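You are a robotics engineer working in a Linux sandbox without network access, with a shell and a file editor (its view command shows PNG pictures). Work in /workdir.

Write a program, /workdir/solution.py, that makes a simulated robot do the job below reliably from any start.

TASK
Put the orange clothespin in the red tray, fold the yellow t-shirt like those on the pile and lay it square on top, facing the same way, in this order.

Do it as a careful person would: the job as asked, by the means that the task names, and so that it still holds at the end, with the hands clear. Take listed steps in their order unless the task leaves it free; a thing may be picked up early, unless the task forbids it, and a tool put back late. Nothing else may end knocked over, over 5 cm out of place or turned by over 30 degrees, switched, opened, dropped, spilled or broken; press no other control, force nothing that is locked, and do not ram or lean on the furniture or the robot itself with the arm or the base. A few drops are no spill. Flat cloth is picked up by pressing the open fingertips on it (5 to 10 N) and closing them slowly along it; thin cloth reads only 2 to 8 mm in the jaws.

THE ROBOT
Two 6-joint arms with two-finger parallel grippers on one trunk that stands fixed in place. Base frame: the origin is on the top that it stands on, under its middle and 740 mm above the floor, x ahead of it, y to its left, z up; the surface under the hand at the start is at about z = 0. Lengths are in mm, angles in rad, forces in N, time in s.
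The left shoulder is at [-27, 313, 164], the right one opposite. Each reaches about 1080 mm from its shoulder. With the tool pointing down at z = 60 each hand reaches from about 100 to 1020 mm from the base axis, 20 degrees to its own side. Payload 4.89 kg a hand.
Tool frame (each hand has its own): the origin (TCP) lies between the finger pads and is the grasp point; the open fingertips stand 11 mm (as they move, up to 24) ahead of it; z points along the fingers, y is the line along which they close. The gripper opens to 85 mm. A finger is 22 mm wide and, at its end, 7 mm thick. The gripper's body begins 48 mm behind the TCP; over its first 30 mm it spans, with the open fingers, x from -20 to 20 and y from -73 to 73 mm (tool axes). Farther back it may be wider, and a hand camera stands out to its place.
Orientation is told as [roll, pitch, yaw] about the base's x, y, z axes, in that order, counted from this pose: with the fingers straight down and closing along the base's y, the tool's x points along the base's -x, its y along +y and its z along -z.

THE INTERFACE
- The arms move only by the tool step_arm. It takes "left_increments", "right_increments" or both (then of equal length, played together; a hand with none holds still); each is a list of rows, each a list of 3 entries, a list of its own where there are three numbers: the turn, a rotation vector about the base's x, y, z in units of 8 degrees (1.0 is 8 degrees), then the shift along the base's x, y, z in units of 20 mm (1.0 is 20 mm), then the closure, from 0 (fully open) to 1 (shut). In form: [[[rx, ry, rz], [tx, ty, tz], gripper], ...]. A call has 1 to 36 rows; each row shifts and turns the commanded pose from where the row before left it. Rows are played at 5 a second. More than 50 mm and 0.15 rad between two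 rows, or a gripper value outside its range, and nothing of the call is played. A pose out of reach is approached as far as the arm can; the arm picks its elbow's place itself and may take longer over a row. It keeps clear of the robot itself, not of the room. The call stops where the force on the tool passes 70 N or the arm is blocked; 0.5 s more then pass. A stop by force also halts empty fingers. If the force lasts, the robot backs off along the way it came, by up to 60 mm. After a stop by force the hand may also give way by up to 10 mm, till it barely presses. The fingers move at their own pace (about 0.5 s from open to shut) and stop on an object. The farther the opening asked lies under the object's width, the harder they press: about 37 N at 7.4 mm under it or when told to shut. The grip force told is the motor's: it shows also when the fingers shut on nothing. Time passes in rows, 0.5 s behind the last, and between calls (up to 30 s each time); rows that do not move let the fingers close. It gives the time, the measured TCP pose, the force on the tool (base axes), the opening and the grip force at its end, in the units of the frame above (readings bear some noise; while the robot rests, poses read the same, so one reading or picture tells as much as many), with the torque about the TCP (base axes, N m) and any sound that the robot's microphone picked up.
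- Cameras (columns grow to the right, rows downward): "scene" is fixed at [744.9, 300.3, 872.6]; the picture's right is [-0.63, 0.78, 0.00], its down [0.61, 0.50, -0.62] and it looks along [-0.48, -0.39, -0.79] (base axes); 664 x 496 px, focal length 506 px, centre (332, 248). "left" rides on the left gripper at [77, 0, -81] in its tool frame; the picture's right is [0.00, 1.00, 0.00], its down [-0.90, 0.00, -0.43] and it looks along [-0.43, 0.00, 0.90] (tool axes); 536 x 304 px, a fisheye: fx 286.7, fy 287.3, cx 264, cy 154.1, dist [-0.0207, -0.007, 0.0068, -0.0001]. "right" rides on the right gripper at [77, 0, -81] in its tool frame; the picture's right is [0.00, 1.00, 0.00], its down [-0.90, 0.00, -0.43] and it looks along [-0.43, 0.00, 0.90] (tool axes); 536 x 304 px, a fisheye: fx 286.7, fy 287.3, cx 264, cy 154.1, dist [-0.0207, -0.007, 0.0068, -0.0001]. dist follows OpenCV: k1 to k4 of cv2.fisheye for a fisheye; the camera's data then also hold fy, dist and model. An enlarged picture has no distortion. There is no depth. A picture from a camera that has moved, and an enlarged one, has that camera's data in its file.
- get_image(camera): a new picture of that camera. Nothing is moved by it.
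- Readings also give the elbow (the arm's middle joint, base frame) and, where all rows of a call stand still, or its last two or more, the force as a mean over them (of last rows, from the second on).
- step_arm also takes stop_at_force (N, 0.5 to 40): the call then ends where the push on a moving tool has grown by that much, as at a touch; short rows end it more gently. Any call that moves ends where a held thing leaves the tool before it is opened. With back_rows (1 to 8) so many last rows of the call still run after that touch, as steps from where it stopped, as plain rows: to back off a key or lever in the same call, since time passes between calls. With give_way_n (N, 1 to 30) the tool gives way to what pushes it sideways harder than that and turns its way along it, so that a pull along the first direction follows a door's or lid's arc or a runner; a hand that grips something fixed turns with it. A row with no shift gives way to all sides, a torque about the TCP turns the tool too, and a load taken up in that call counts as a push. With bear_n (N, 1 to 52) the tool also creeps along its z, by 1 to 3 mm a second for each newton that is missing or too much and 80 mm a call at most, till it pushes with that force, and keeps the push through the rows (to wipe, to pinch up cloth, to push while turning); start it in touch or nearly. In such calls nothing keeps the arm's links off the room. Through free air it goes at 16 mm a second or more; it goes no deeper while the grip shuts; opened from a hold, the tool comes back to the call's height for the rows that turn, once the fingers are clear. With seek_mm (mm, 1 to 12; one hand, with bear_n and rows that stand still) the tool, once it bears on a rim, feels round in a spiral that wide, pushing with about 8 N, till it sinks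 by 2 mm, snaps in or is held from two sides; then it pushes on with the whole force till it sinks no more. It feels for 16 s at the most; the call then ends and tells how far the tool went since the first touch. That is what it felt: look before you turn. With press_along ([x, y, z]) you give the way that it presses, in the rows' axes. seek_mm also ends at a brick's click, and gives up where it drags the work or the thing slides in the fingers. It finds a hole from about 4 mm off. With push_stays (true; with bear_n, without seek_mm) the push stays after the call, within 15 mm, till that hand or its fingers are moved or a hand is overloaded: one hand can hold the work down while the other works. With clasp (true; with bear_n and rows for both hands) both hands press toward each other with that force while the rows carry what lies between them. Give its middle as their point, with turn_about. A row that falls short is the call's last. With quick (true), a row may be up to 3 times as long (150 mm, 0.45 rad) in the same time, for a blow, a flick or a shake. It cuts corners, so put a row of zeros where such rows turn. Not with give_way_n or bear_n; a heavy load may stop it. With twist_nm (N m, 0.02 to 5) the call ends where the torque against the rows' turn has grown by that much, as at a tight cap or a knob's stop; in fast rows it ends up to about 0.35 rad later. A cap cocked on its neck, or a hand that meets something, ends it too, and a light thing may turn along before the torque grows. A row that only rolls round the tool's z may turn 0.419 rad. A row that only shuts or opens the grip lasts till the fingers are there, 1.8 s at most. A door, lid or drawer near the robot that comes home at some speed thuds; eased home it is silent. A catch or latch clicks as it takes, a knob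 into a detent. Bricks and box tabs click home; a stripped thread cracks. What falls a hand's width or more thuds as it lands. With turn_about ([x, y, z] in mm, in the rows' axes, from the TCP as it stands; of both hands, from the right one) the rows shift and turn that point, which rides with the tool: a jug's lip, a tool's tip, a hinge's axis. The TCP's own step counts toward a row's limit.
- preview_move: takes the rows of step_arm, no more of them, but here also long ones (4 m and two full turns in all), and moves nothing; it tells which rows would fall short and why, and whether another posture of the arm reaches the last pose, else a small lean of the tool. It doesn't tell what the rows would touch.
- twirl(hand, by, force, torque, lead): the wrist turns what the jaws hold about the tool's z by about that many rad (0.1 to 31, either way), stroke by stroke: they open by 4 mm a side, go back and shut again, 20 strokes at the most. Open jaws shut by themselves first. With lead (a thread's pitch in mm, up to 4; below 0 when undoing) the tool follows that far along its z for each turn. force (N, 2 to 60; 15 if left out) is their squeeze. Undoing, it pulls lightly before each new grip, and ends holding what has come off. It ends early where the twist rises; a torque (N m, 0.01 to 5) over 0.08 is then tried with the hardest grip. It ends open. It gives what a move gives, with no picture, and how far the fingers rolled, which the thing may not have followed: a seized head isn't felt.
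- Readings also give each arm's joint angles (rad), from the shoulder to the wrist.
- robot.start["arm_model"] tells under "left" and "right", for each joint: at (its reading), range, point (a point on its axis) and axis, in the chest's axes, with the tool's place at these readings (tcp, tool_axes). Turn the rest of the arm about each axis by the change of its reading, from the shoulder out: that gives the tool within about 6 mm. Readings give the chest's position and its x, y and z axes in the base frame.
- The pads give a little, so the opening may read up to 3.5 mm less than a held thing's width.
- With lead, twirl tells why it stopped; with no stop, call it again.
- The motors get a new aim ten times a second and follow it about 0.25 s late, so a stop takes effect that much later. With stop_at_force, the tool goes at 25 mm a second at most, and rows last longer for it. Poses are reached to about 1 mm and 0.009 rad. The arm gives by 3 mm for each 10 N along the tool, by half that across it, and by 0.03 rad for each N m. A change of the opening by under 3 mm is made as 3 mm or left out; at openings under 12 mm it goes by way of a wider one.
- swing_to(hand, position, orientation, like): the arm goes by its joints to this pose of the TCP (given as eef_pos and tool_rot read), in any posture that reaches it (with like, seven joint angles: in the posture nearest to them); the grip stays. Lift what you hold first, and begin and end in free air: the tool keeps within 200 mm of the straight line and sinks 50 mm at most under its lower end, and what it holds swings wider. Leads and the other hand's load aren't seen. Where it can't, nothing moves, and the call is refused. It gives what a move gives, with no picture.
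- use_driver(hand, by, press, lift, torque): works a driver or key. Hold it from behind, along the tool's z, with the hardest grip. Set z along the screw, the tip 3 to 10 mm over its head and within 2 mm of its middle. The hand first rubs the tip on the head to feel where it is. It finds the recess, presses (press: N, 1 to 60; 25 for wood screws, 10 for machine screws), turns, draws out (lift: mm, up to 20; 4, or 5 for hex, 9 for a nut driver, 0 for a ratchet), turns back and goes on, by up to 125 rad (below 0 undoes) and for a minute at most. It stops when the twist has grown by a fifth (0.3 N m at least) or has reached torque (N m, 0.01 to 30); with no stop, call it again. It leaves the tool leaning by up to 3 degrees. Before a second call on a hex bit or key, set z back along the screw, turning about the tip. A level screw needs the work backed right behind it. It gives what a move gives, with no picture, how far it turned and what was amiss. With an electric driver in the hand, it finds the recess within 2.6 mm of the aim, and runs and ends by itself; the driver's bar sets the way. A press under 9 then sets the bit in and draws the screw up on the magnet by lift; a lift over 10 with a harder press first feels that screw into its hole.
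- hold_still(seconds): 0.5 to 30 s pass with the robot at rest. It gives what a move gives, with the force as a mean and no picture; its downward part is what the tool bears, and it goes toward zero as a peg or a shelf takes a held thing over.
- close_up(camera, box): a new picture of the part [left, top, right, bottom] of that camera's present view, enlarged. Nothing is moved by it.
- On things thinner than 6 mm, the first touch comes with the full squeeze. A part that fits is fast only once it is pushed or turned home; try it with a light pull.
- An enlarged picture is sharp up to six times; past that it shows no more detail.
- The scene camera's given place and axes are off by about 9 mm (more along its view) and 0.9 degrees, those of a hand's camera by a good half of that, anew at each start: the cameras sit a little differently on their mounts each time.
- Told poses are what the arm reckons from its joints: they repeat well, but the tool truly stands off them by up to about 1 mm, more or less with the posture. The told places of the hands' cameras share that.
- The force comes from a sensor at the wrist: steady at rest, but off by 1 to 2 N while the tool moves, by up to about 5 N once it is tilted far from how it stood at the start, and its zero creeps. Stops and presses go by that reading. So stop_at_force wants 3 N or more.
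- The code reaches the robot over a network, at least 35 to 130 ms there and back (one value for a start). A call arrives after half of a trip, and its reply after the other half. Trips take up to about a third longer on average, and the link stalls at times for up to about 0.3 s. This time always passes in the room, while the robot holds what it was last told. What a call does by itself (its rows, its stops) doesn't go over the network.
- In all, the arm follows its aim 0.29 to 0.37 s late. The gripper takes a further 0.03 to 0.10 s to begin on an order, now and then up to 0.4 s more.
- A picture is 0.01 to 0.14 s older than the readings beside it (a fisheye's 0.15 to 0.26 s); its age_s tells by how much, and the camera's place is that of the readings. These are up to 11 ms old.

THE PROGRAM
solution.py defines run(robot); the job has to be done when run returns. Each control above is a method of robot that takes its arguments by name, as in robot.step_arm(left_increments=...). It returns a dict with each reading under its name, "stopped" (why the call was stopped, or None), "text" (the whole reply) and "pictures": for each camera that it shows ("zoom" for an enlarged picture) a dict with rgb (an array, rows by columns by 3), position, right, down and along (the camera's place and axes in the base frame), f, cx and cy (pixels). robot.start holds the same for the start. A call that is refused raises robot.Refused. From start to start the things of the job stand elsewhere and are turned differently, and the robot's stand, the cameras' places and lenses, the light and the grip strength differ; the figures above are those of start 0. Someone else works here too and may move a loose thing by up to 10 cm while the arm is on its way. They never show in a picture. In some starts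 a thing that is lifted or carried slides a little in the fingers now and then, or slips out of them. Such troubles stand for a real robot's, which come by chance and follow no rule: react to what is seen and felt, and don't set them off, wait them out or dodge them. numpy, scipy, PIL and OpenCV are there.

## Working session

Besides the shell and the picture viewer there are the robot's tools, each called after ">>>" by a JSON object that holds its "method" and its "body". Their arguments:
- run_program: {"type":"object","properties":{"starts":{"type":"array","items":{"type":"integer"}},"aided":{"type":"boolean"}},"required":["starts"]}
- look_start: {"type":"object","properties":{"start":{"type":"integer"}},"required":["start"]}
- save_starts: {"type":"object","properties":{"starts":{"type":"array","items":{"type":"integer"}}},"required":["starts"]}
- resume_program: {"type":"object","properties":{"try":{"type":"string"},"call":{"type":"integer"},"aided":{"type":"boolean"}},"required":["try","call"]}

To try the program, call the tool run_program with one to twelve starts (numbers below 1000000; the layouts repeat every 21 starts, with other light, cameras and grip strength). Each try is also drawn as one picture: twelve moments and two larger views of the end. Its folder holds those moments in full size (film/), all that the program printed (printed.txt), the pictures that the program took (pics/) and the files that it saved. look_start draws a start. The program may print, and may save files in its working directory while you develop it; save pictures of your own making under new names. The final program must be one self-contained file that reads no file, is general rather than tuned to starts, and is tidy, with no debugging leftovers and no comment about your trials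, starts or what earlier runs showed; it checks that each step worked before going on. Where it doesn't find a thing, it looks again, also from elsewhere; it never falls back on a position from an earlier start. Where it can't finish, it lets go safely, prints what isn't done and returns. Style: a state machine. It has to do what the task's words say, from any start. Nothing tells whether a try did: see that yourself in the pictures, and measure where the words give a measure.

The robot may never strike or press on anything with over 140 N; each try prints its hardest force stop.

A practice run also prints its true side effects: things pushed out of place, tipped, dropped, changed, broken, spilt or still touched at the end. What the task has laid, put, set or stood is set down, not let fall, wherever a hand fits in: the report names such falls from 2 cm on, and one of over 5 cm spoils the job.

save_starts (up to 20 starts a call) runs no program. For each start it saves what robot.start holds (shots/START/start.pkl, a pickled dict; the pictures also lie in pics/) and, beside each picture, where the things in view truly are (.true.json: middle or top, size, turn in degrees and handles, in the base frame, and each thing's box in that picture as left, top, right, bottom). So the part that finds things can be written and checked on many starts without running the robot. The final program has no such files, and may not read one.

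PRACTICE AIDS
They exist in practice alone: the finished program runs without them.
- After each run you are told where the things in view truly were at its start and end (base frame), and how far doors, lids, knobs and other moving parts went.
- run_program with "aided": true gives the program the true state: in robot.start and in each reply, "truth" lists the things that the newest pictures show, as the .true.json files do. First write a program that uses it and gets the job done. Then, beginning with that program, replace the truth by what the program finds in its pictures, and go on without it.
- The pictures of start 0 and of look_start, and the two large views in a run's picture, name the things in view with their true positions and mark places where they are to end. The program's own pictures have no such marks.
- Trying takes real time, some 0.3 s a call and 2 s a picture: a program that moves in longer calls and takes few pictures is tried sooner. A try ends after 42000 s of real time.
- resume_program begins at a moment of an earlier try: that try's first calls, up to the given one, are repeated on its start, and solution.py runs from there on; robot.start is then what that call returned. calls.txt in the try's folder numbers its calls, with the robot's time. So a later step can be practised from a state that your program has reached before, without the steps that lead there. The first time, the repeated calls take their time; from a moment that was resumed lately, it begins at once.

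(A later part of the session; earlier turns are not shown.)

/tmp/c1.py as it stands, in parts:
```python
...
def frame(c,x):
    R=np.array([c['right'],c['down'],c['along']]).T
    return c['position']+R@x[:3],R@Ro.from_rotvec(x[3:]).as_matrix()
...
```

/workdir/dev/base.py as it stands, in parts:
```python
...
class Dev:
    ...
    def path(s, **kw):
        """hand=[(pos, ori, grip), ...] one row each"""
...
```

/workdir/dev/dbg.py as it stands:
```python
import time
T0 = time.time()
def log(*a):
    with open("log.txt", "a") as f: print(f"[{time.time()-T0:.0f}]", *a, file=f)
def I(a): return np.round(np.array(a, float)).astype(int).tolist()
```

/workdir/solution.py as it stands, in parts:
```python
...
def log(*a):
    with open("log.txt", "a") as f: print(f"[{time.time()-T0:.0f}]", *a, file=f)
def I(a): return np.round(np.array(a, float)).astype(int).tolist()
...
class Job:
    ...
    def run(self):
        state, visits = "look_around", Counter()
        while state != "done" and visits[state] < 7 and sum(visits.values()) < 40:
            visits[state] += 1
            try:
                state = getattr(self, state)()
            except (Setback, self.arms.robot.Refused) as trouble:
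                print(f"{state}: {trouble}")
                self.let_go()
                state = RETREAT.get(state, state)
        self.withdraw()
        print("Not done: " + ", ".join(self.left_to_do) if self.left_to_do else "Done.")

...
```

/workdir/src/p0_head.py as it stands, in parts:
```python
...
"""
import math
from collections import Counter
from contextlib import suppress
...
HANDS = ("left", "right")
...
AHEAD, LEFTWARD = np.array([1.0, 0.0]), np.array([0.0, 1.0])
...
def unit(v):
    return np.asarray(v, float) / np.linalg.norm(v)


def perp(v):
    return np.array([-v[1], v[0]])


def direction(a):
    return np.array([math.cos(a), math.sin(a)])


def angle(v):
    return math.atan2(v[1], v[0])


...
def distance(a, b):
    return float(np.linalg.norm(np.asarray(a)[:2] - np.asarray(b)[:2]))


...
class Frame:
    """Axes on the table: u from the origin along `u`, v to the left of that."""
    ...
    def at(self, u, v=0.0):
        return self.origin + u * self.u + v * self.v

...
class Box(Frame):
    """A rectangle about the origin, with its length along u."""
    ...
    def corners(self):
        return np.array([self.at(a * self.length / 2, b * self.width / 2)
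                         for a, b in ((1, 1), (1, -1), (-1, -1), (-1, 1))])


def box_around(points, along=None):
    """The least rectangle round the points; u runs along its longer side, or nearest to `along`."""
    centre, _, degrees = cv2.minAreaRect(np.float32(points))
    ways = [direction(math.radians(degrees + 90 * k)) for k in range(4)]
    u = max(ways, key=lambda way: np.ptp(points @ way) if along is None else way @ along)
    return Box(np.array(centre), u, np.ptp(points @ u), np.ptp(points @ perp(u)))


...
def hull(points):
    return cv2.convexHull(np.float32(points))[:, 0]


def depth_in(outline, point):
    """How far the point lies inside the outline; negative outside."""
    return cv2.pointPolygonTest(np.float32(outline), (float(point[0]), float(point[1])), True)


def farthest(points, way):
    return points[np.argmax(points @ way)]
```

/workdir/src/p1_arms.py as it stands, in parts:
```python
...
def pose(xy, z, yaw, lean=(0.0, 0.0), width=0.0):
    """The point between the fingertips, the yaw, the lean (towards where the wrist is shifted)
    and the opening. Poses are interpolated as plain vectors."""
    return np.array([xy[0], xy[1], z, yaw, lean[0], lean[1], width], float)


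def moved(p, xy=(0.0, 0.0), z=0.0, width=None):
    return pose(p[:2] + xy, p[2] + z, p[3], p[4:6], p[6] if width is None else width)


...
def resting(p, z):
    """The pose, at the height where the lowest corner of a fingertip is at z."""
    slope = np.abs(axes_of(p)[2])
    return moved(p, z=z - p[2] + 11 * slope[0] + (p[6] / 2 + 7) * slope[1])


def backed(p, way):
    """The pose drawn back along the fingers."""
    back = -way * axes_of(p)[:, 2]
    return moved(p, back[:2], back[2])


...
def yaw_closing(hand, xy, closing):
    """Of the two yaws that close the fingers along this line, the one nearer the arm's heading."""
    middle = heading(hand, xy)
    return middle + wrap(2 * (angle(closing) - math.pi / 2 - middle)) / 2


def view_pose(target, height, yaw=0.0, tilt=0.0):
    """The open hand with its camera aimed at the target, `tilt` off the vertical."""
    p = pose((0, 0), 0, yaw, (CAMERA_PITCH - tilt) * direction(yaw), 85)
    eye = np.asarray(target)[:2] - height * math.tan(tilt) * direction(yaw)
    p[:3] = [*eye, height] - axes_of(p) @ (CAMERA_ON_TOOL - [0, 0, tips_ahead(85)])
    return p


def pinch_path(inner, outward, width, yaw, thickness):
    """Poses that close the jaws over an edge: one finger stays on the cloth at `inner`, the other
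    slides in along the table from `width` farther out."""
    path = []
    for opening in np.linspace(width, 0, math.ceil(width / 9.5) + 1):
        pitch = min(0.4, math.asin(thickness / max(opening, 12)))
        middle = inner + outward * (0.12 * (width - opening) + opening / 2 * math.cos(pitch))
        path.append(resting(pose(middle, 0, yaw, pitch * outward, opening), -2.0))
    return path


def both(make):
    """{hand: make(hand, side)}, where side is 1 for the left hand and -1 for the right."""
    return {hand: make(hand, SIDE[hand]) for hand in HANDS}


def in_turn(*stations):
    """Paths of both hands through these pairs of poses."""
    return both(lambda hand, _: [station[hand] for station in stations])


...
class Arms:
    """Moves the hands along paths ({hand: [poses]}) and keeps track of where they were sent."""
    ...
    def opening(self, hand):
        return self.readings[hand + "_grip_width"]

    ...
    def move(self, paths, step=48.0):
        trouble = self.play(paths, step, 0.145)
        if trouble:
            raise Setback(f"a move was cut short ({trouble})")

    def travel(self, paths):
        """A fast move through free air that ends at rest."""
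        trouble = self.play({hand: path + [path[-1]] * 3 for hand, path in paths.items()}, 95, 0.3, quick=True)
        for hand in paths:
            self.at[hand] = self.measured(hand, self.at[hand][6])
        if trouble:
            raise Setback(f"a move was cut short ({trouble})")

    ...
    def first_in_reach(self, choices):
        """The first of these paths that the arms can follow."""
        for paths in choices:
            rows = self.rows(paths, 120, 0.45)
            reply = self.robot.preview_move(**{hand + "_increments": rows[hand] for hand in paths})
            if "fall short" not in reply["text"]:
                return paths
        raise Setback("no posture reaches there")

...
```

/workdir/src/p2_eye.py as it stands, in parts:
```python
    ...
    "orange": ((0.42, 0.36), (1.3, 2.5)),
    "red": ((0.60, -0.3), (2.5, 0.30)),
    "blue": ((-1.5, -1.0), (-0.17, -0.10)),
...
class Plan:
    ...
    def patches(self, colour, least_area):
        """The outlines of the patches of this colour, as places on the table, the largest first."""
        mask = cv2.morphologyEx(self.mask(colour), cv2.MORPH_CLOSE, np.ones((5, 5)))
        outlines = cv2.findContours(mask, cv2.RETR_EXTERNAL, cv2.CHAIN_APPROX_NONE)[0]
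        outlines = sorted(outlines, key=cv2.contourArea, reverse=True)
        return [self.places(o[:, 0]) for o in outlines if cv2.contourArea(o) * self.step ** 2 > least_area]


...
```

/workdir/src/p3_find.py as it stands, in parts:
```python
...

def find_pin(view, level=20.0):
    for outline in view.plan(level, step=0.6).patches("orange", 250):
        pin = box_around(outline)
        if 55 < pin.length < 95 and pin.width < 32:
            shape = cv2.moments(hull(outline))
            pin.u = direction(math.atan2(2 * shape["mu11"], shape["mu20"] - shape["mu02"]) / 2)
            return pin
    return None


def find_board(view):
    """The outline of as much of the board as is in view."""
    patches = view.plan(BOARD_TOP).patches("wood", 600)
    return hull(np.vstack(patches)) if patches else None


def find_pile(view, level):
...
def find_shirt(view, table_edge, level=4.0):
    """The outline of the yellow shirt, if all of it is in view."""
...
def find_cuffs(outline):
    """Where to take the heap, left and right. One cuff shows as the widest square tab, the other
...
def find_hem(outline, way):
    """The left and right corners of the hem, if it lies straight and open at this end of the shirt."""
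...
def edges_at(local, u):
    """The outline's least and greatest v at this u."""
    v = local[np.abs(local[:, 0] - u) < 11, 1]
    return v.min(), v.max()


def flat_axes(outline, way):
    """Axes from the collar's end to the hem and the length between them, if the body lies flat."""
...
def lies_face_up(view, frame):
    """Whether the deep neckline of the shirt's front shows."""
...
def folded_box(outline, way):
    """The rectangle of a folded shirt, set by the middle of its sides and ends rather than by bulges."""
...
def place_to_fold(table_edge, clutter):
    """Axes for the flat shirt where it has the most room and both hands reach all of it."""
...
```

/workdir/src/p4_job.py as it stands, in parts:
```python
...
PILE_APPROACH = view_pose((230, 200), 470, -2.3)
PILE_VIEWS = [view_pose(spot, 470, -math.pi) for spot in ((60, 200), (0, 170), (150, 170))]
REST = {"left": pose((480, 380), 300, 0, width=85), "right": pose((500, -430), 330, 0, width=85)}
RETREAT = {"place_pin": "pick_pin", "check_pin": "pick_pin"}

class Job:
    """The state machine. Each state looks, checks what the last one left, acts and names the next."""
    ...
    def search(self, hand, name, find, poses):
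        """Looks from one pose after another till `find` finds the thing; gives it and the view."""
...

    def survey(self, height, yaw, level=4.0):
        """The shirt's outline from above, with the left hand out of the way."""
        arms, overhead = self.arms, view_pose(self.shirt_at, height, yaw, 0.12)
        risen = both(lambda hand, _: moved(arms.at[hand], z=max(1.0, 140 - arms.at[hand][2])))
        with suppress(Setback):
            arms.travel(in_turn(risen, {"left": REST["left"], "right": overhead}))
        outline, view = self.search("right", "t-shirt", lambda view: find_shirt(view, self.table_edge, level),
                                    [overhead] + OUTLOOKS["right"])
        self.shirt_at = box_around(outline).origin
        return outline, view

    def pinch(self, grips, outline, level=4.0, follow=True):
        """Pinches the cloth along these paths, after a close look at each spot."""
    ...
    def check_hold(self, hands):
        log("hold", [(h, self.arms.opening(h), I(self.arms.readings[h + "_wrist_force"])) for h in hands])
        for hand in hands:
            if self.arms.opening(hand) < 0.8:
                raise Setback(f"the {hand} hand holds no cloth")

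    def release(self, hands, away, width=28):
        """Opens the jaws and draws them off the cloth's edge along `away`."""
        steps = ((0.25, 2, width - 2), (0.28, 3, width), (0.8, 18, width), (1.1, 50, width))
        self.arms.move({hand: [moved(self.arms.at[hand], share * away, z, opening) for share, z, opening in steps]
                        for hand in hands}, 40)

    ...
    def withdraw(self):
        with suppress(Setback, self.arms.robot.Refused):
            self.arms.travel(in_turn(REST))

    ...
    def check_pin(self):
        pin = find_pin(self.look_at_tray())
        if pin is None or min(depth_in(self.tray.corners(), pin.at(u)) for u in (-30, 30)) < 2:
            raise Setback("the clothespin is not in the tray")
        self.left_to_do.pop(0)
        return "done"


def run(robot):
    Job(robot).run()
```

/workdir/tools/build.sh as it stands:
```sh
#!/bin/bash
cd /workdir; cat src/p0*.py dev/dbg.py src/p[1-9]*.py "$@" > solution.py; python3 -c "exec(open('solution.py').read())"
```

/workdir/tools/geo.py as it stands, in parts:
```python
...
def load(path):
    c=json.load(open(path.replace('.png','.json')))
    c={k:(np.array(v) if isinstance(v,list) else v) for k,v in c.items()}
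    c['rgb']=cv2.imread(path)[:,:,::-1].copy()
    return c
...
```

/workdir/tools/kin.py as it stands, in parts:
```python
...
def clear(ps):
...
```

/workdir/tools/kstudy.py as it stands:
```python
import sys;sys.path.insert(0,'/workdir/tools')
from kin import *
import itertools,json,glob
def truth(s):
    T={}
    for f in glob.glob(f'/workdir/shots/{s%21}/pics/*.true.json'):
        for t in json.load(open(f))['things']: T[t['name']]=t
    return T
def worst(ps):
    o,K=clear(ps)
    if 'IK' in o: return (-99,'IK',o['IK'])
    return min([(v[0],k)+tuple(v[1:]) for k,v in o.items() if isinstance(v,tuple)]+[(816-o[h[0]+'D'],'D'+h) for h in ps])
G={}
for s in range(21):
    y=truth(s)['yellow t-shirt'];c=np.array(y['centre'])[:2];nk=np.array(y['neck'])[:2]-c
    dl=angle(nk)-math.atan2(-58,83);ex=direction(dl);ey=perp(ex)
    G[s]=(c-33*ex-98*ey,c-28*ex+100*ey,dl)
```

View /workdir/view/a.png

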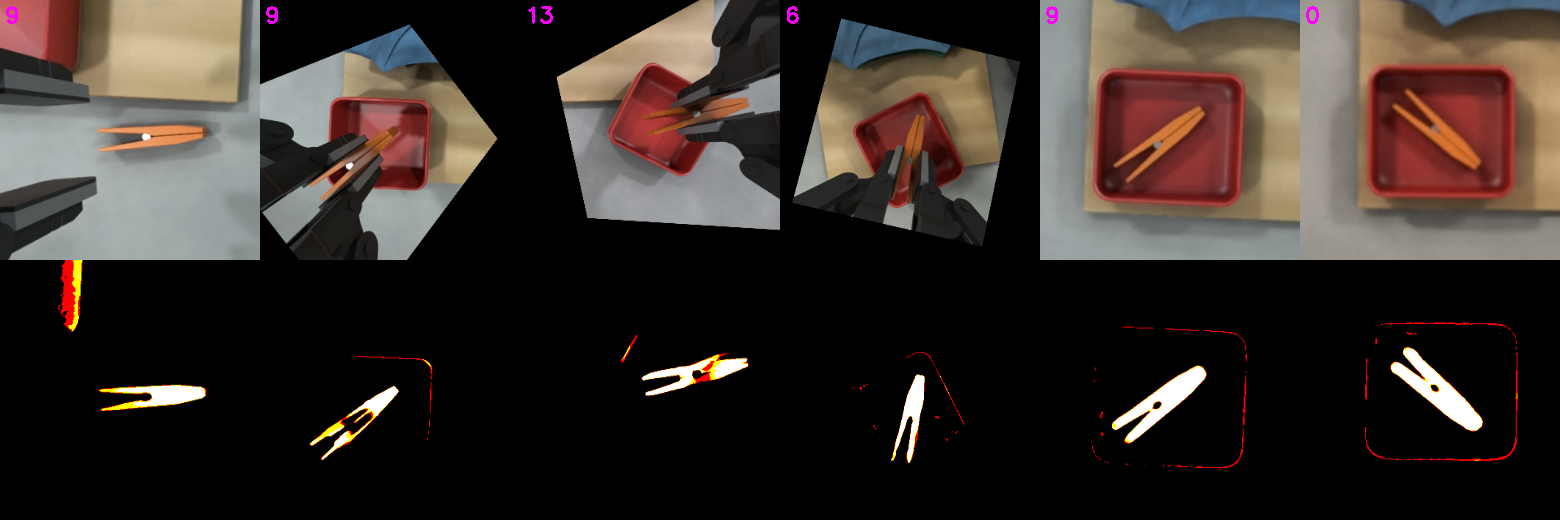

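```bash
cd /workdir; cut -c1-230 runs/013_start0/log.txt; cat > /tmp/k3.py <<'E'
exec(open('/workdir/tools/kstudy.py').read())
def hold(pc,pf,d,z,L,Rr,half=70):
    f=direction(pf);n=perp(f);c=np.array(pc)+d*f
    return {'left':pose(c+half*n,z,pf-math.pi/2,L[0]*f+L[1]*n,32),'right':pose(c-half*n,z,pf+math.pi/2,Rr[0]*f+Rr[1]*n,32)}
def sc(pc,pf,L,Rr): return min(worst(hold(pc,pf,d,z,L,Rr)) for d,z in ((-85,76),(-112,105),(-20,130),(125,250)))
piles=[((103,203),.02),((100,180),0),((84,217),-.07),((100,224),-.02),((50,205),0),((3,205),.03),((-5,191),.175)]
from scipy.optimize import differential_evolution
for pc,pf in piles:
    print(pc,'r5',sc(pc,pf,(-.25,-.18),(.25,.03)),'far',sc(pc,pf,(-.26,.09),(.15,.27)))
    r=differential_evolution(lambda x:-min(sc(pc,pf,x[:2],x[2:])[0],22)+12*(abs(x[1])+abs(x[3]))+4*(abs(x[0])+abs(x[2])),[(-.6,.6),(-.4,.4),(-.6,.7),(-.4,.4)],maxiter=14,popsize=7,seed=1,polish=False)
    print('   ',r.x.round(2),sc(pc,pf,r.x[:2],r.x[2:]))
E
timeout 560 python3 /tmp/k3.py
```

```text
[14] start own [[336, -221, 3], [382, -246, 4], [467, -171, 13], [418, -109, 9]] neck [362, -224, 2] open 0.26 top 36.0 corners [[429, -294], [559, -140], [444, -22], [298, -180]]
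[14] 206.02243212724113 64.24989466274806
[66]  shut t 102.5 l: p[449, -57, 6] F[3, 1, 10] w8.8 r: p[539, -146, 5] F[2, 4, 13] w6.8
[122] lifted t 105.1 l: p[353, -148, 280] F[0, 0, 0] w7.6 r: p[446, -241, 280] F[0, 1, -1] w6.5
[122] lifted own [[356, -179, 79], [423, -230, 96], [428, -221, 199], [370, -154, 197]] neck [410, -192, 83] open 0.08 top 303.0 corners [[428, -284], [466, -254], [349, -121], [308, -172]]
[190] over t 108.5 l: p[240, 269, 265] F[0, 0, 0] w4.8 r: p[241, 139, 265] F[0, 3, 1] w6.0
[190] over own [[234, 277, 60], [238, 155, 81], [243, 163, 181], [251, 269, 180]] neck [266, 206, 71] open 0.09 top 287.0 corners [[197, 119], [251, 119], [275, 308], [199, 289]]
[260] placed t 112.1 l: p[16, 265, 77] F[1, 0, 1] w4.8 r: p[18, 135, 76] F[1, 2, 1] w6.0
[262] placed own [[193, 286, 58], [175, 146, 58], [98, 163, 65], [96, 258, 80]] neck [201, 190, 54] open 0.25 top 98.0 corners [[12, 117], [187, 103], [193, 293], [10, 291]]
[287] end own [[194, 286, 57], [175, 146, 57], [98, 163, 65], [98, 257, 80]] neck [201, 190, 54] open 0.27 top 93.0 corners [[189, 102], [200, 286], [1, 290], [-8, 128]]
[287] end t 117.4 l: p[76, 202, 354] F[-1, 1, 1] w85.2 r: p[256, 89, 206] F[0, 0, 3] w85.2
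[287] in pile frame: corners [[82, -101], [96, 82], [-102, 90], [-114, -72]] neck [96, -14] hem [[90, 82], [69, -57]] top 93.0
(103, 203) r5 (3, 'lself', 'cam', 'link') far (-99, 'IK', ['left'])
    [-0.52 -0.14  0.2   0.02] (22, 'lself', 'cam', 'base')
(100, 180) r5 (23, 'rpole', 'cam') far (-9, 'lself', 'cam', 'link')
    [-0.56 -0.02  0.26  0.  ] (23, 'rpole', 'cam')
(84, 217) r5 (-14, 'lself', 'cam', 'link') far (-99, 'IK', ['left'])
    [-0.48 -0.32  0.26  0.01] (22, 'rpole', 'w2')
(100, 224) r5 (-21, 'lself', 'cam', 'link') far (-99, 'IK', ['left'])
    [-0.58 -0.3   0.21  0.01] (22, 'lself', 'cam', 'base')
(50, 205) r5 (-5, 'rpole', 'w2') far (-99, 'IK', ['left'])
    [-0.55 -0.03  0.64  0.01] (22, 'lself', 'cam', 'link')
(3, 205) r5 (-34, 'rpole', 'w2') far (-99, 'IK', ['left'])
    [-0.28 -0.01  0.48  0.15] (23, 'rpole', 'w2')
(-5, 191) r5 (-46, 'rpole', 'w2') far (-99, 'IK', ['left'])
    [-0.1  -0.01  0.68  0.28] (24, 'arms', 'w1', 'w3')
```

```bash
cd /workdir; python3 - <<'E'
p='/workdir/src/p2_eye.py'; s=open(p).read()
s=s.replace('''    "red": (''','''    "pale orange": ((0.36, 0.27), (1.3, 2.5)),
    "red": (''')
open(p,'w').write(s)
p='/workdir/src/p3_find.py'; s=open(p).read()
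a=s.index("def find_pin"); b=s.index("def find_board")
s=s[:a]+'''def find_pin(view, level=20.0):
    """The clothespin: a clearly orange part, with the glossy or half hidden parts in line with it."""
    plan = view.plan(level, step=0.6)
    pieces = plan.patches("pale orange", 25)
    for core in plan.patches("orange", 120):
        line = box_around(core)
        outline = np.vstack([core] + [piece for piece in pieces if (np.abs(line.local(piece)) < (75, 18)).all()])
        pin = box_around(outline)
        if 55 < pin.length < 95 and pin.width < 32:
            shape = cv2.moments(hull(outline))
            pin.u = direction(math.atan2(2 * shape["mu11"], shape["mu20"] - shape["mu02"]) / 2)
            return pin
    return None


'''+s[b:]
open(p,'w').write(s)
p='/workdir/src/p1_arms.py'; s=open(p).read()
s=s.replace('''            rows = self.rows(paths, 120, 0.45)
''','''            ever_longer = (self.rows(paths, 40 * k, 0.15 * k) for k in range(1, 20))
            rows = next(rows for rows in ever_longer if all(len(part) <= 36 for part in rows.values()))
''')
open(p,'w').write(s)
p='/workdir/src/p4_job.py'; s=open(p).read()
s=s.replace('''        self.left_to_do.pop(0)
        return "done"
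''','''        self.left_to_do.pop(0)
        return "spread"

    # ------------------------------------------------------------ laying the shirt out

    def clutter(self):
        return hull(np.vstack([self.board, self.tray.corners(), self.pile.corners()]))

    def take_cuffs(self, outline):
        """The left hand goes first; close to its base, the right arm makes room meanwhile."""
        arms, cuffs = self.arms, find_cuffs(outline)
        across = unit(cuffs["left"] - cuffs["right"])
        grips = {hand: [resting(pose(cuffs[hand], 0, angle(across) - math.pi, lean * across, width), -1.5)
                        for width in (62, 47, 31, 16, 0)] for hand, lean in (("left", 0.35), ("right", -0.2))}
        hover = both(lambda hand, _: backed(grips[hand][0], 110))

        def plan(waiting, tilt):
            gripping = moved(grips["left"][-1], z=12)
            gripping[4] += tilt
            overhead = moved(hover["right"], z=waiting[2] - hover["right"][2])
            return {"left": [pose((420, 100), 300, -1.2, width=62), moved(hover["left"], (60, 120), 80), hover["left"],
                             grips["left"][0], gripping, gripping, gripping],
                    "right": [waiting] * 5 + [overhead, grips["right"][0]]}

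        parked = pose((540, -220), 400, 0, width=62)
        paths = arms.first_in_reach(plan(*choice) for choice in ((hover["right"], 0), (parked, 0.45), (parked, 0.7)))
        log("cuffs", I(list(cuffs.values())), "tilt", paths["left"][4][4].round(2), I(paths["right"][0][:3]))
        arms.travel({hand: path[:3] for hand, path in paths.items()})
        self.pinch({"left": grips["left"]}, outline, 12, follow=False)
        arms.move({hand: path[4:6] for hand, path in paths.items()})
        self.pinch({"right": grips["right"]}, outline, 12, follow=False)

    def spread(self):
        """Hangs the shirt up by its cuffs and draws it over the table, so that the hem lies open."""
        arms = self.arms
        self.take_cuffs(self.survey(450, 0, 8, 0)[0])
        far = min(670, self.table_edge - 38)
        near = max(290, far - 345)
        middle = min(-200, self.clutter()[:, 1].min() - 240)

        def stretched(x, z, half):
            return both(lambda _, side: pose((x, middle + side * half), z, -math.pi / 2, (0, side * 0.45)))

        arms.move(in_turn(both(lambda hand, _: moved(arms.at[hand], z=60)), stretched(480, 400, 150), stretched(440, 400, 200)))
        self.check_hold(HANDS)
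        arms.move(in_turn(stretched(near + 55, 390, 228), stretched(near, 310, 228), stretched(far, 15, 228)))
        arms.move(both(lambda hand, side: [moved(arms.at[hand], width=45), moved(arms.at[hand], z=1, width=45),
                                           moved(arms.at[hand], (0, side * 30), 50, 45)]))
        self.shirt_at, self.hem_way = np.array([far - 140, middle]), -AHEAD
        return "lay_flat"

    def lay_flat(self):
        """Hangs the shirt up by its hem and draws it out flat, its front to the table."""
        arms = self.arms
        outline, _ = self.survey(560, max(0.0, angle(self.hem_way * np.sign(self.hem_way[0]))))
        hem = find_hem(outline, self.hem_way)
        if hem is None:
            print("lay_flat: the hem does not lie open")
            return "spread"
        across = unit(hem["left"] - hem["right"])
        forward = -perp(across)
        outward = forward * np.sign(forward @ self.hem_way)
        self.pinch(both(lambda hand, side: pinch_path(hem[hand] - 23 * outward - side * 12 * across, outward, 38,
                                                      angle(across) - math.pi, 1.0)), outline)
        held = Frame((arms.at["left"][:2] + arms.at["right"][:2]) / 2, forward)
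        half = distance(arms.at["left"], arms.at["right"]) / 2 + 2
        place = place_to_fold(self.table_edge, self.clutter())
        log("place", I(place.origin), round(math.degrees(angle(place.u))), "hem", I(list(hem.values())))

        def stretched(frame, u, z, lean):
            return both(lambda _, side: pose(frame.at(u, side * half), z, angle(frame.u) - math.pi / 2, lean * frame.u))

        hanging = Frame(np.array([330.0, min(-165.0, held.origin[1])]), forward)
        arms.move(in_turn(stretched(held, 0, 80, 0), stretched(hanging, 0, 465, 0.2)), 40)
        self.check_hold(HANDS)
        arms.move(in_turn(stretched(place, -105, 465, 0.5)), 25)
        arms.move(in_turn(stretched(place, -70, 415, 0.5), stretched(place, 383, 35, 0.2), stretched(place, 408, 13, 0.1)), 40)
        self.release(HANDS, 20 * place.u, 30)
        self.shirt_at, self.hem_way = place.at(215), place.u
        return "check_flat"

    def check_flat(self):
        outline, view = self.survey(580, angle(self.hem_way))
        found = flat_axes(outline, self.hem_way)
        if found is None or lies_face_up(view, found[0]):
            print("check_flat: the t-shirt does not lie flat on its front")
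            return "lay_flat"
        self.body, self.length = found
        log("flat", I(self.body.origin), round(math.degrees(angle(self.body.u))), round(self.length))
        return "fold_side"

    # ------------------------------------------------------------ folding

    def fold_side(self):
        """Folds in whatever lies beyond the pile's width, one side at a time."""
        arms, body, crease = self.arms, self.body, self.pile.width / 2 + 2
        outline, _ = self.survey(560, angle(body.u))
        if min(depth_in(outline, body.at(u, v)) for u in (45, self.length - 35) for v in (-55, 55)) < 0:
            print("fold_side: the t-shirt no longer lies as it was laid")
            return "check_flat"
        for side in (1, -1):
            out = side * body.v
            local = body.local(outline) * (1, side)
            corner = farthest(local, np.array([0.6, 1]))
            sleeve = np.array([100, edges_at(local, 100)[1]])
            flaps = {"left": (corner - (20, 0), 30, 1.0), "right": (sleeve, 38, 2.0)}
            grips = {}
            for hand, ((u, reach), depth, thickness) in flaps.items():
                if reach > crease + 28:
                    depth = min(depth, reach - crease - 10)
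                    inner = body.at(u, side * (reach - depth))
                    grips[hand] = pinch_path(inner, out, depth + 13, yaw_closing(hand, inner, out), thickness)
            log("side", side, I(corner), I(sleeve), list(grips))
            if grips:
                break
        else:
            return "fold_in_half"
        self.pinch(grips, outline)

        def arc(start):
            radius = (start[:2] - body.origin) @ out - crease - 3
            return [pose(start[:2] - radius * (1 - math.cos(math.pi * t)) * out,
                         3 + 0.88 * radius * math.sin(math.pi * t) + 9 * t, start[3], (1 - t) * start[4:6] - 0.3 * t * out)
                    for t in np.linspace(0, 1, 11)[1:]]

        arms.move({hand: arc(arms.at[hand]) for hand in grips})
        log("folded", [arms.opening(h) for h in grips])
        self.release(grips, -35 * out)
        return "fold_side"

    def pinch_end(self, shirt, outline, depth, thickness):
        """Pinches both corners of the folded shirt's far end."""
        local = shirt.local(outline)
        sides = edges_at(local, shirt.length / 2 - 35)

        def grip(_, side):
            v = sides[side > 0] - side * 22
            end = local[np.abs(local[:, 1] - v) < 11, 0].max()
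            return pinch_path(shirt.at(end - depth, v), shirt.u, depth + 15, angle(shirt.u) - side * math.pi / 2, thickness)

        self.pinch(both(grip), outline, 2 * thickness)

    def fold_in_half(self):
        arms = self.arms
        outline, _ = self.survey(520, angle(self.body.u), 6)
        strip = folded_box(outline, self.body.u)
        log("strip", I(self.body.local(strip.origin)), I([strip.length, strip.width]))
        self.pinch_end(strip, outline, 24, 2.0)
        hem_at = np.clip(2 * self.pile.length + 24 - strip.length, 15, 35)

        def arc(hand, side):
            start = arms.at[hand]
            radius = (strip.local(start[:2])[0] + strip.length / 2 - hem_at - 33) / 2
            return [pose(start[:2] - radius * (1 - math.cos(math.pi * t)) * strip.u,
                         5 + 0.85 * radius * math.sin(math.pi * t) + 18 * t, start[3], (0.1 - 0.4 * t) * strip.u)
                    for t in np.linspace(0, 1, 14)[1:]]

        arms.move(both(arc))
        log("halved", [arms.opening(h) for h in HANDS])
        self.release(HANDS, -24 * strip.u)
        self.shirt_at = strip.at(115 - strip.length / 2)
        return "carry"

    # ------------------------------------------------------------ onto the pile

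    def carry(self):
        """Lifts the folded shirt by its fold and lays it on the pile, collar first, which turns it face up."""
        arms, pile, top = self.arms, self.pile, self.pile_level
        outline, _ = self.survey(420, angle(self.body.u), 14)
        shirt = folded_box(outline, self.body.u)
        log("package", I([shirt.length, shirt.width]))
        if abs(shirt.length - pile.length) > 60:
            print("carry: the t-shirt is not folded in half")
            return "fold_in_half"
        self.pinch_end(shirt, outline, 40, 6.0)
        held = Frame((arms.at["left"][:2] + arms.at["right"][:2]) / 2, shirt.u)
        offsets = both(lambda hand, side: shirt.local(arms.at[hand][:2])[1] + side)
        held.origin = shirt.at(shirt.local(held.origin)[0])

        def holding(frame, u, z, leans=((0, 0), (0, 0))):
            return both(lambda hand, side: pose(frame.at(u, offsets[hand]), z, angle(frame.u) - side * math.pi / 2,
                                                np.array(leans[side < 0]) @ [frame.u, frame.v]))

        arms.move(in_turn(holding(held, -30, 90), holding(held, -120, 200), holding(held, -130, 280)), 45)
        self.check_hold(HANDS)
        rear = 27 - shirt.length / 2
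        way = ((rear + 280, 238), (rear + 224, 223), (rear + 209, 203), (rear + 29, 53), (rear, 34), (rear - 30, 62))
        choices = sorted(itertools.product(LEFT_LEANS, RIGHT_LEANS), key=lambda leans: np.abs(leans).sum(axis=0) @ (1, 3))
        paths = arms.first_in_reach(in_turn(*[holding(pile, u, top + z, leans) for u, z in way]) for leans in choices)
        log("leans", [pile.local(pile.origin + paths[h][0][4:6]).round(2) for h in HANDS])
        arms.move({hand: path[:2] for hand, path in paths.items()}, 40)
        self.check_hold(HANDS)
        arms.move({hand: path[2:5] for hand, path in paths.items()}, 25)
        log("placed", [arms.opening(h) for h in HANDS])
        self.release(HANDS, -24 * pile.u, 32)
        self.left_to_do = self.left_to_do[-1:]
        return "check_pile"

    def check_pile(self):
        arms = self.arms
        risen = both(lambda hand, _: moved(arms.at[hand], 60 * self.pile.u, 130))
        arms.travel(in_turn(risen, {"left": moved(risen["left"], (120, 0), 100), "right": moved(risen["right"], (220, -200), 60)}))
        arms.travel({"left": [PILE_APPROACH], "right": [REST["right"]]})
        outline, _ = self.search("left", "t-shirt", lambda view: find_shirt(view, self.table_edge, self.pile_level + 30), PILE_VIEWS)
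        shirt = folded_box(outline, self.pile.u)
        log("on pile", I(self.pile.local(shirt.origin)), round(math.degrees(angle(shirt.u) - angle(self.pile.u)), 1), I([shirt.length, shirt.width]), I(self.pile.local(outline).min(0)), I(self.pile.local(outline).max(0)))
        arms.travel({"left": [PILE_APPROACH]})
        self.left_to_do = []
        return "done"
''')
s=s.replace('''RETREAT = {''','''LEFT_LEANS = ((-0.1, 0), (-0.3, 0), (-0.45, 0), (-0.58, 0), (-0.45, -0.12), (-0.58, -0.15), (-0.55, -0.3))
RIGHT_LEANS = ((0.25, 0), (0.45, 0), (0.62, 0), (0.5, 0.15), (0.68, 0.28))
RETREAT = {''')
s=s.replace('''def survey(self, height, yaw, level=4.0):''','''def survey(self, height, yaw, level=4.0, tilt=0.12):''').replace("view_pose(self.shirt_at, height, yaw, 0.12)","view_pose(self.shirt_at, height, yaw, tilt)")
open(p,'w').write(s)
p='/workdir/src/p0_head.py'; s=open(p).read()
s=s.replace("import math\n","import itertools\nimport math\n")
open(p,'w').write(s)
E
tools/build.sh
cat > tools/dry.py <<'E'
"""dry run of the cloth part with ideal outlines: prints the tightest clearances per move"""
import sys,os;sys.path.insert(0,'/workdir/tools')
import kin,numpy as np,math,pickle
src=open('/workdir/solution.py').read();G={};exec(compile(src,'sol','exec'),G);os.chdir('/tmp')
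globals().update({k:G[k] for k in('Frame','Box','direction','perp','AHEAD','pose','Job','Arms','Setback')})
def dense(P):
    P=np.array(P,float);return np.vstack([np.linspace(a,b,int(np.linalg.norm(b-a))+2) for a,b in zip(P,np.roll(P,-1,0))])
def tight(s,paths):
    worst={};a=dict(s.at)
    for k in range(len(next(iter(paths.values())))):
        b={**a,**{h:v[k] for h,v in paths.items()}}
        for t in (.25,.5,.75,1):
            ps={h:a[h]+(b[h]-a[h])*t for h in a};o,K=kin.clear(ps)
            if 'IK' in o: worst['IK']=(-99,o['IK'],[kin.I(ps[h][:3]) for h in o['IK']]);continue
            for h in ps: o[h[0]+'j6']=(round(175-abs(math.degrees(ps[h][3]-K[h]['hd']))),);o[h[0]+'D']=(816-o[h[0]+'D'],)
            for kk,vv in o.items():
                if 'hd' not in kk and vv[0]<12 and (kk not in worst or vv[0]<worst[kk][0]): worst[kk]=vv+(k,)
        a=b
    return worst
def dry(c,dl,T,pc,pf,tray):
    class R: start=pickle.load(open('/workdir/shots/0/start.pkl','rb')); Refused=KeyError
    j=Job(R);a=j.arms;a.at={'left':G['view_pose']((300,180),420),'right':G['REST']['right']}
    j.table_edge=T;j.pile=Box(np.array(pc,float),direction(pf),217,179);j.pile_level=42;j.tray=Box(np.array(tray,float),AHEAD,100,90)
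    j.board=np.array([j.pile.at(u,v) for u,v in((-130,110),(243,110),(243,-110),(-130,-110))]);j.shirt_at=np.array(c,float)
    def where():
        fr=sys._getframe(2);o=[]
        while fr.f_code.co_name!='dry':
            if fr.f_code.co_name not in('move','travel','<genexpr>'): o.append(f'{fr.f_code.co_name}:{fr.f_lineno}')
            fr=fr.f_back
        return o
    def play(s,paths,step,turn,**kw):
        s.rows(paths,step,turn);w=tight(s,paths)
        if w: print('  ',where(),w)
        s.at={**s.at,**{h:v[-1] for h,v in paths.items()}}
    def first(s,choices):
        best=None
        for p in choices:
            m=min([v[0] for v in tight(s,p).values()]+[12])
            if m>=0: return p
            if best is None or m>best[0]: best=(m,p)
        print('   NONE',where(),best[0]);return best[1]
    Arms.play=play;Arms.first_in_reach=first;Arms.measured0=getattr(Arms,'measured0',Arms.measured);Arms.measured=lambda s,h,w:s.at[h] if hasattr(s,'at') else Arms.measured0(s,h,w)
    Arms.opening=lambda s,h:4;Job.view=lambda s,h:None;G['drift']=lambda *a:(np.zeros(2),1);G['lies_face_up']=lambda *a:False
    G['log']=lambda *x: print('    ',*x) if x[0] in('place','leans','cuffs') else None
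    H=Frame(np.array(c,float),direction(math.radians(dl)));G['find_cuffs']=lambda o:{'left':H.at(-22,100),'right':H.at(-33,-98)}
    half=[(0,50),(12,56),(55,200),(95,235),(165,195),(168,160),(437,160)];fold=[(0,50),(20,90),(437,90)]
    def shape(l,r,f): return dense([f.at(u,v) for u,v in l]+[f.at(u,-v) for u,v in r[::-1]])
    out={}
    G['find_shirt']=lambda *a:out['o']
    def step(name,o): out['o']=o;return getattr(j,name)()
    step('spread',dense([H.at(u,v) for u,v in((100,100),(100,-100),(-100,-100),(-100,100))]))
    f=Frame(j.shirt_at+(140,0),-AHEAD);step('lay_flat',shape([(0,230),(60,160),(275,160)],[(0,230),(60,160),(275,160)],f))
    f=Frame(j.shirt_at-215*j.hem_way,j.hem_way)
    assert step('check_flat',shape(half,half,f))=='fold_side'
    step('fold_side',shape(half,half,f));step('fold_side',shape(fold,half,f));assert step('fold_side',shape(fold,fold,f))=='fold_in_half'
    step('fold_in_half',shape(fold,fold,f));pk=[(0,50),(20,90),(225,90)];step('carry',shape(pk,pk,f));step('check_pile',shape(pk,pk,Frame(j.pile.at(112),-j.pile.u)));j.withdraw()
if __name__=='__main__':
    C={0:((425,-478),0,787,(103,203),.02,(288,155)),20:((448,-484),44,787,(100,224),-.02,(328,223)),19:((458,-550),12,787,(84,217),-.07,(263,141)),4:((334,-436),14,688,(3,205),.03,(218,191)),6:((284,-415),24,638,(-5,191),.175,(198,221))}
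    for s in map(int,sys.argv[1:]): print(s);dry(*C[s])
E
(timeout 500 python3 tools/dry.py 0 20 19 > /tmp/d1 2>&1 &  timeout 500 python3 tools/dry.py 4 6 > /tmp/d2 2>&1; wait); cut -c1-220 /tmp/d1 /tmp/d2
```

```text
0
     cuffs [[403, -378], [392, -576]] tilt 0.02 [391, -598, 108]
     place [330, -280] 52 hem [[395, -40], [395, -360]]
   ['fold_in_half:1017', 'step:50'] {'arms': (-19, 'w2', 'w2', 12)}
   ['release:705', 'fold_in_half:1019', 'step:50'] {'arms': (-29, 'w2', 'w2', 3)}
   ['survey:674', 'carry:1028', 'step:50'] {'arms': (-29, 'w2', 'w2', 0)}
   ['carry:1043', 'step:50'] {'arms': (5, 'w2', 'w1', 2)}
     leans [array([-0.58, -0.  ]), array([0.25, 0.  ])]
   ['carry:1052', 'step:50'] {'lself': (4, 'cam', 'link', 1)}
20
     cuffs [[363, -427], [492, -577]] tilt -0.23 [507, -594, 108]
   ['take_cuffs:887', 'spread:895', 'step:50'] {'arms': (7, 'w2', 'upper', 2)}
   ['pinch:683', 'take_cuffs:888', 'spread:895', 'step:50'] {'arms': (7, 'w2', 'upper', 0)}
   ['pinch:692', 'take_cuffs:888', 'spread:895', 'step:50'] {'arms': (10, 'w2', 'upper', 0)}
     place [330, -270] 52 hem [[395, -40], [395, -360]]
   ['fold_in_half:1017', 'step:50'] {'arms': (-15, 'w2', 'w2', 12)}
   ['release:705', 'fold_in_half:1019', 'step:50'] {'arms': (-25, 'w2', 'w2', 3)}
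   ['survey:674', 'carry:1028', 'step:50'] {'arms': (-25, 'w2', 'w2', 0)}
   ['carry:1043', 'step:50'] {'arms': (7, 'w2', 'w1', 2)}
     leans [array([-0.55, -0.3 ]), array([ 0.25, -0.  ])]
19
     cuffs [[416, -457], [446, -653]] tilt -0.05 [449, -674, 108]
     place [330, -270] 52 hem [[395, -40], [395, -360]]
   ['fold_in_half:1017', 'step:50'] {'arms': (-15, 'w2', 'w2', 12)}
   ['release:705', 'fold_in_half:1019', 'step:50'] {'arms': (-25, 'w2', 'w2', 3)}
   ['survey:674', 'carry:1028', 'step:50'] {'arms': (-25, 'w2', 'w2', 0)}
   ['carry:1043', 'step:50'] {'arms': (7, 'w2', 'w1', 2)}
     leans [array([-0.58, -0.15]), array([0.25, 0.  ])]
   ['carry:1052', 'step:50'] {'lself': (5, 'cam', 'link', 1)}
4
     cuffs [[288, -344], [326, -539]] tilt 0.38 [540, -220, 400]
     place [310, -250] 60 hem [[375, -40], [375, -360]]
   ['fold_in_half:1017', 'step:50'] {'arms': (-21, 'w2', 'w2', 12)}
   ['release:705', 'fold_in_half:1019', 'step:50'] {'arms': (-32, 'w2', 'w2', 3)}
   ['survey:674', 'carry:1028', 'step:50'] {'arms': (-32, 'w2', 'w2', 0)}
   ['carry:1043', 'step:50'] {'arms': (3, 'w2', 'w1', 2)}
     leans [array([-0.1, -0. ]), array([ 0.62, -0.  ])]
   ['carry:1052', 'step:50'] {'lself': (3, 'cam', 'link', 1)}
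   ['release:705', 'carry:1054', 'step:50'] {'rpole': (10, 'cam', 2)}
6
     cuffs [[223, -333], [294, -518]] tilt 0.33 [540, -220, 400]
   ['take_cuffs:889', 'spread:895', 'step:50'] {'arms': (1, 'w3', 'link', 1)}
   ['pinch:683', 'take_cuffs:890', 'spread:895', 'step:50'] {'arms': (1, 'w3', 'link', 0)}
   ['pinch:692', 'take_cuffs:890', 'spread:895', 'step:50'] {'arms': (1, 'w3', 'link', 0)}
   ['spread:903', 'step:50'] {'arms': (-21, 'kn', 'link', 0)}
     place [250, -240] 56 hem [[325, -40], [325, -360]]
   ['fold_in_half:1017', 'step:50'] {'arms': (-12, 'w2', 'w2', 12)}
   ['release:705', 'fold_in_half:1019', 'step:50'] {'arms': (-25, 'w2', 'w2', 3)}
   ['survey:674', 'carry:1028', 'step:50'] {'arms': (-25, 'w2', 'w2', 0)}
     leans [array([-0.1, -0. ]), array([0.5 , 0.15])]
   ['release:705', 'carry:1054', 'step:50'] {'rpole': (5, 'cam', 3)}
```

```bash
cd /workdir; python3 - <<'E'
p='/workdir/src/p1_arms.py'; s=open(p).read()
s=s.replace("def pinch_path(inner, outward, width, yaw, thickness):","def pinch_path(inner, outward, width, yaw, thickness, roll=(0.0, 0.0)):")
s=s.replace("pose(middle, 0, yaw, pitch * outward, opening)","pose(middle, 0, yaw, pitch * outward + roll, opening)")
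open(p,'w').write(s)
p='/workdir/src/p4_job.py'; s=open(p).read()
s=s.replace('''            overhead = moved(hover["right"], z=waiting[2] - hover["right"][2])
            return {"left": [pose((420, 100), 300, -1.2, width=62), moved(hover["left"], (60, 120), 80), hover["left"],
                             grips["left"][0], gripping, gripping, gripping],
                    "right": [waiting] * 5 + [overhead, grips["right"][0]]}
''','''            overhead = moved(hover["right"], z=waiting[2] - hover["right"][2])
            lift = (0.35 * (480 - cuffs["left"][0]), 0)
            return {"left": [pose((420, 100), 300, -1.2, width=62), moved(hover["left"], (60, 120), 80), hover["left"],
                             grips["left"][0], gripping, gripping, gripping, moved(gripping, lift, 48)],
                    "right": [waiting] * 5 + [overhead, grips["right"][0], moved(grips["right"][-1], lift, 60)]}
''')
s=s.replace('''        self.pinch({"right": grips["right"]}, outline, 12, follow=False)
''','''        self.pinch({"right": grips["right"]}, outline, 12, follow=False)
        arms.move({hand: path[-1:] for hand, path in paths.items()})
''')
s=s.replace("arms.move(in_turn(both(lambda hand, _: moved(arms.at[hand], z=60)), stretched(480, 400, 150), stretched(440, 400, 200)))","arms.move(in_turn(stretched(480, 400, 150), stretched(440, 400, 200)))")
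s=s.replace("def pinch_end(self, shirt, outline, depth, thickness):","def pinch_end(self, shirt, outline, depth, thickness, roll=0.0):")
s=s.replace('''            return pinch_path(shirt.at(end - depth, v), shirt.u, depth + 15, angle(shirt.u) - side * math.pi / 2, thickness)''','''            return pinch_path(shirt.at(end - depth, v), shirt.u, depth + 15, angle(shirt.u) - side * math.pi / 2,
                              thickness, side * roll * shirt.v)''')
s=s.replace("self.pinch_end(strip, outline, 24, 2.0)","self.pinch_end(strip, outline, 24, 2.0, 0.12)")
s=s.replace("start[3], (0.1 - 0.4 * t) * strip.u)","start[3],\n                         (0.1 - 0.4 * t) * strip.u + 0.12 * side * strip.v)")
s=s.replace("holding(held, -120, 200), holding(held, -130, 280)), 45)","holding(held, -110, 200, apart), holding(held, -120, 280, apart)), 45)")
s=s.replace("        arms.move(in_turn(holding(held, -30, 90),","        apart = ((-0.25, 0), (0.25, 0))\n        arms.move(in_turn(holding(held, -30, 90),")
open(p,'w').write(s)
E
tools/build.sh; (timeout 500 python3 tools/dry.py 0 20 > /tmp/d1 2>&1 &  timeout 500 python3 tools/dry.py 4 6 > /tmp/d2 2>&1; wait); cut -c1-220 /tmp/d1 /tmp/d2
```

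```text
0
     cuffs [[403, -378], [392, -576]] tilt 0.02 [391, -598, 108]
     place [330, -280] 52 hem [[395, -40], [395, -360]]
   ['carry:1048', 'step:50'] {'arms': (-19, 'w3', 'w2', 1)}
     leans [array([-0.58, -0.  ]), array([0.25, 0.  ])]
   ['carry:1057', 'step:50'] {'lself': (4, 'cam', 'link', 1)}
20
     cuffs [[363, -427], [492, -577]] tilt -0.23 [507, -594, 108]
   ['take_cuffs:888', 'spread:897', 'step:50'] {'arms': (7, 'w2', 'upper', 2)}
   ['pinch:683', 'take_cuffs:889', 'spread:897', 'step:50'] {'arms': (7, 'w2', 'upper', 0)}
   ['pinch:692', 'take_cuffs:889', 'spread:897', 'step:50'] {'arms': (10, 'w2', 'upper', 0)}
     place [330, -270] 52 hem [[395, -40], [395, -360]]
   ['carry:1048', 'step:50'] {'arms': (-17, 'w3', 'w2', 1)}
     leans [array([-0.55, -0.3 ]), array([ 0.25, -0.  ])]
4
     cuffs [[288, -344], [326, -539]] tilt 0.38 [540, -220, 400]
     place [310, -250] 60 hem [[375, -40], [375, -360]]
   ['carry:1048', 'step:50'] {'arms': (-20, 'w3', 'w2', 1)}
     leans [array([-0.1, -0. ]), array([ 0.62, -0.  ])]
   ['carry:1057', 'step:50'] {'lself': (3, 'cam', 'link', 1)}
   ['release:705', 'carry:1059', 'step:50'] {'rpole': (10, 'cam', 2)}
6
     cuffs [[223, -333], [294, -518]] tilt 0.33 [540, -220, 400]
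   ['take_cuffs:890', 'spread:897', 'step:50'] {'arms': (1, 'w3', 'link', 1)}
   ['pinch:683', 'take_cuffs:891', 'spread:897', 'step:50'] {'arms': (1, 'w3', 'link', 0)}
   ['pinch:692', 'take_cuffs:891', 'spread:897', 'step:50'] {'arms': (1, 'w3', 'link', 0)}
     place [250, -240] 56 hem [[325, -40], [325, -360]]
   ['carry:1048', 'step:50'] {'arms': (-11, 'w3', 'w2', 1)}
     leans [array([-0.1, -0. ]), array([0.5 , 0.15])]
   ['release:705', 'carry:1059', 'step:50'] {'rpole': (5, 'cam', 3)}
```

```bash
cd /workdir; sed -i 's/apart = ((-0.25, 0), (0.25, 0))/apart = ((0.0, 0.08), (0.0, -0.08))/' src/p4_job.py; tools/build.sh; (timeout 500 python3 tools/dry.py 0 > /tmp/d1 2>&1 &  timeout 500 python3 tools/dry.py 4 > /tmp/d2 2>&1; wait); cut -c1-220 /tmp/d1 /tmp/d2 | grep carry
```

```text
   ['carry:1057', 'step:50'] {'lself': (4, 'cam', 'link', 1)}
   ['carry:1057', 'step:50'] {'lself': (3, 'cam', 'link', 1)}
   ['release:705', 'carry:1059', 'step:50'] {'rpole': (10, 'cam', 2)}
```

```bash
cd /workdir; sed -i 's/sum(visits.values()) < 40/sum(visits.values()) < 18/' solution.py; grep -c "< 18" solution.py
```

```text
2
```

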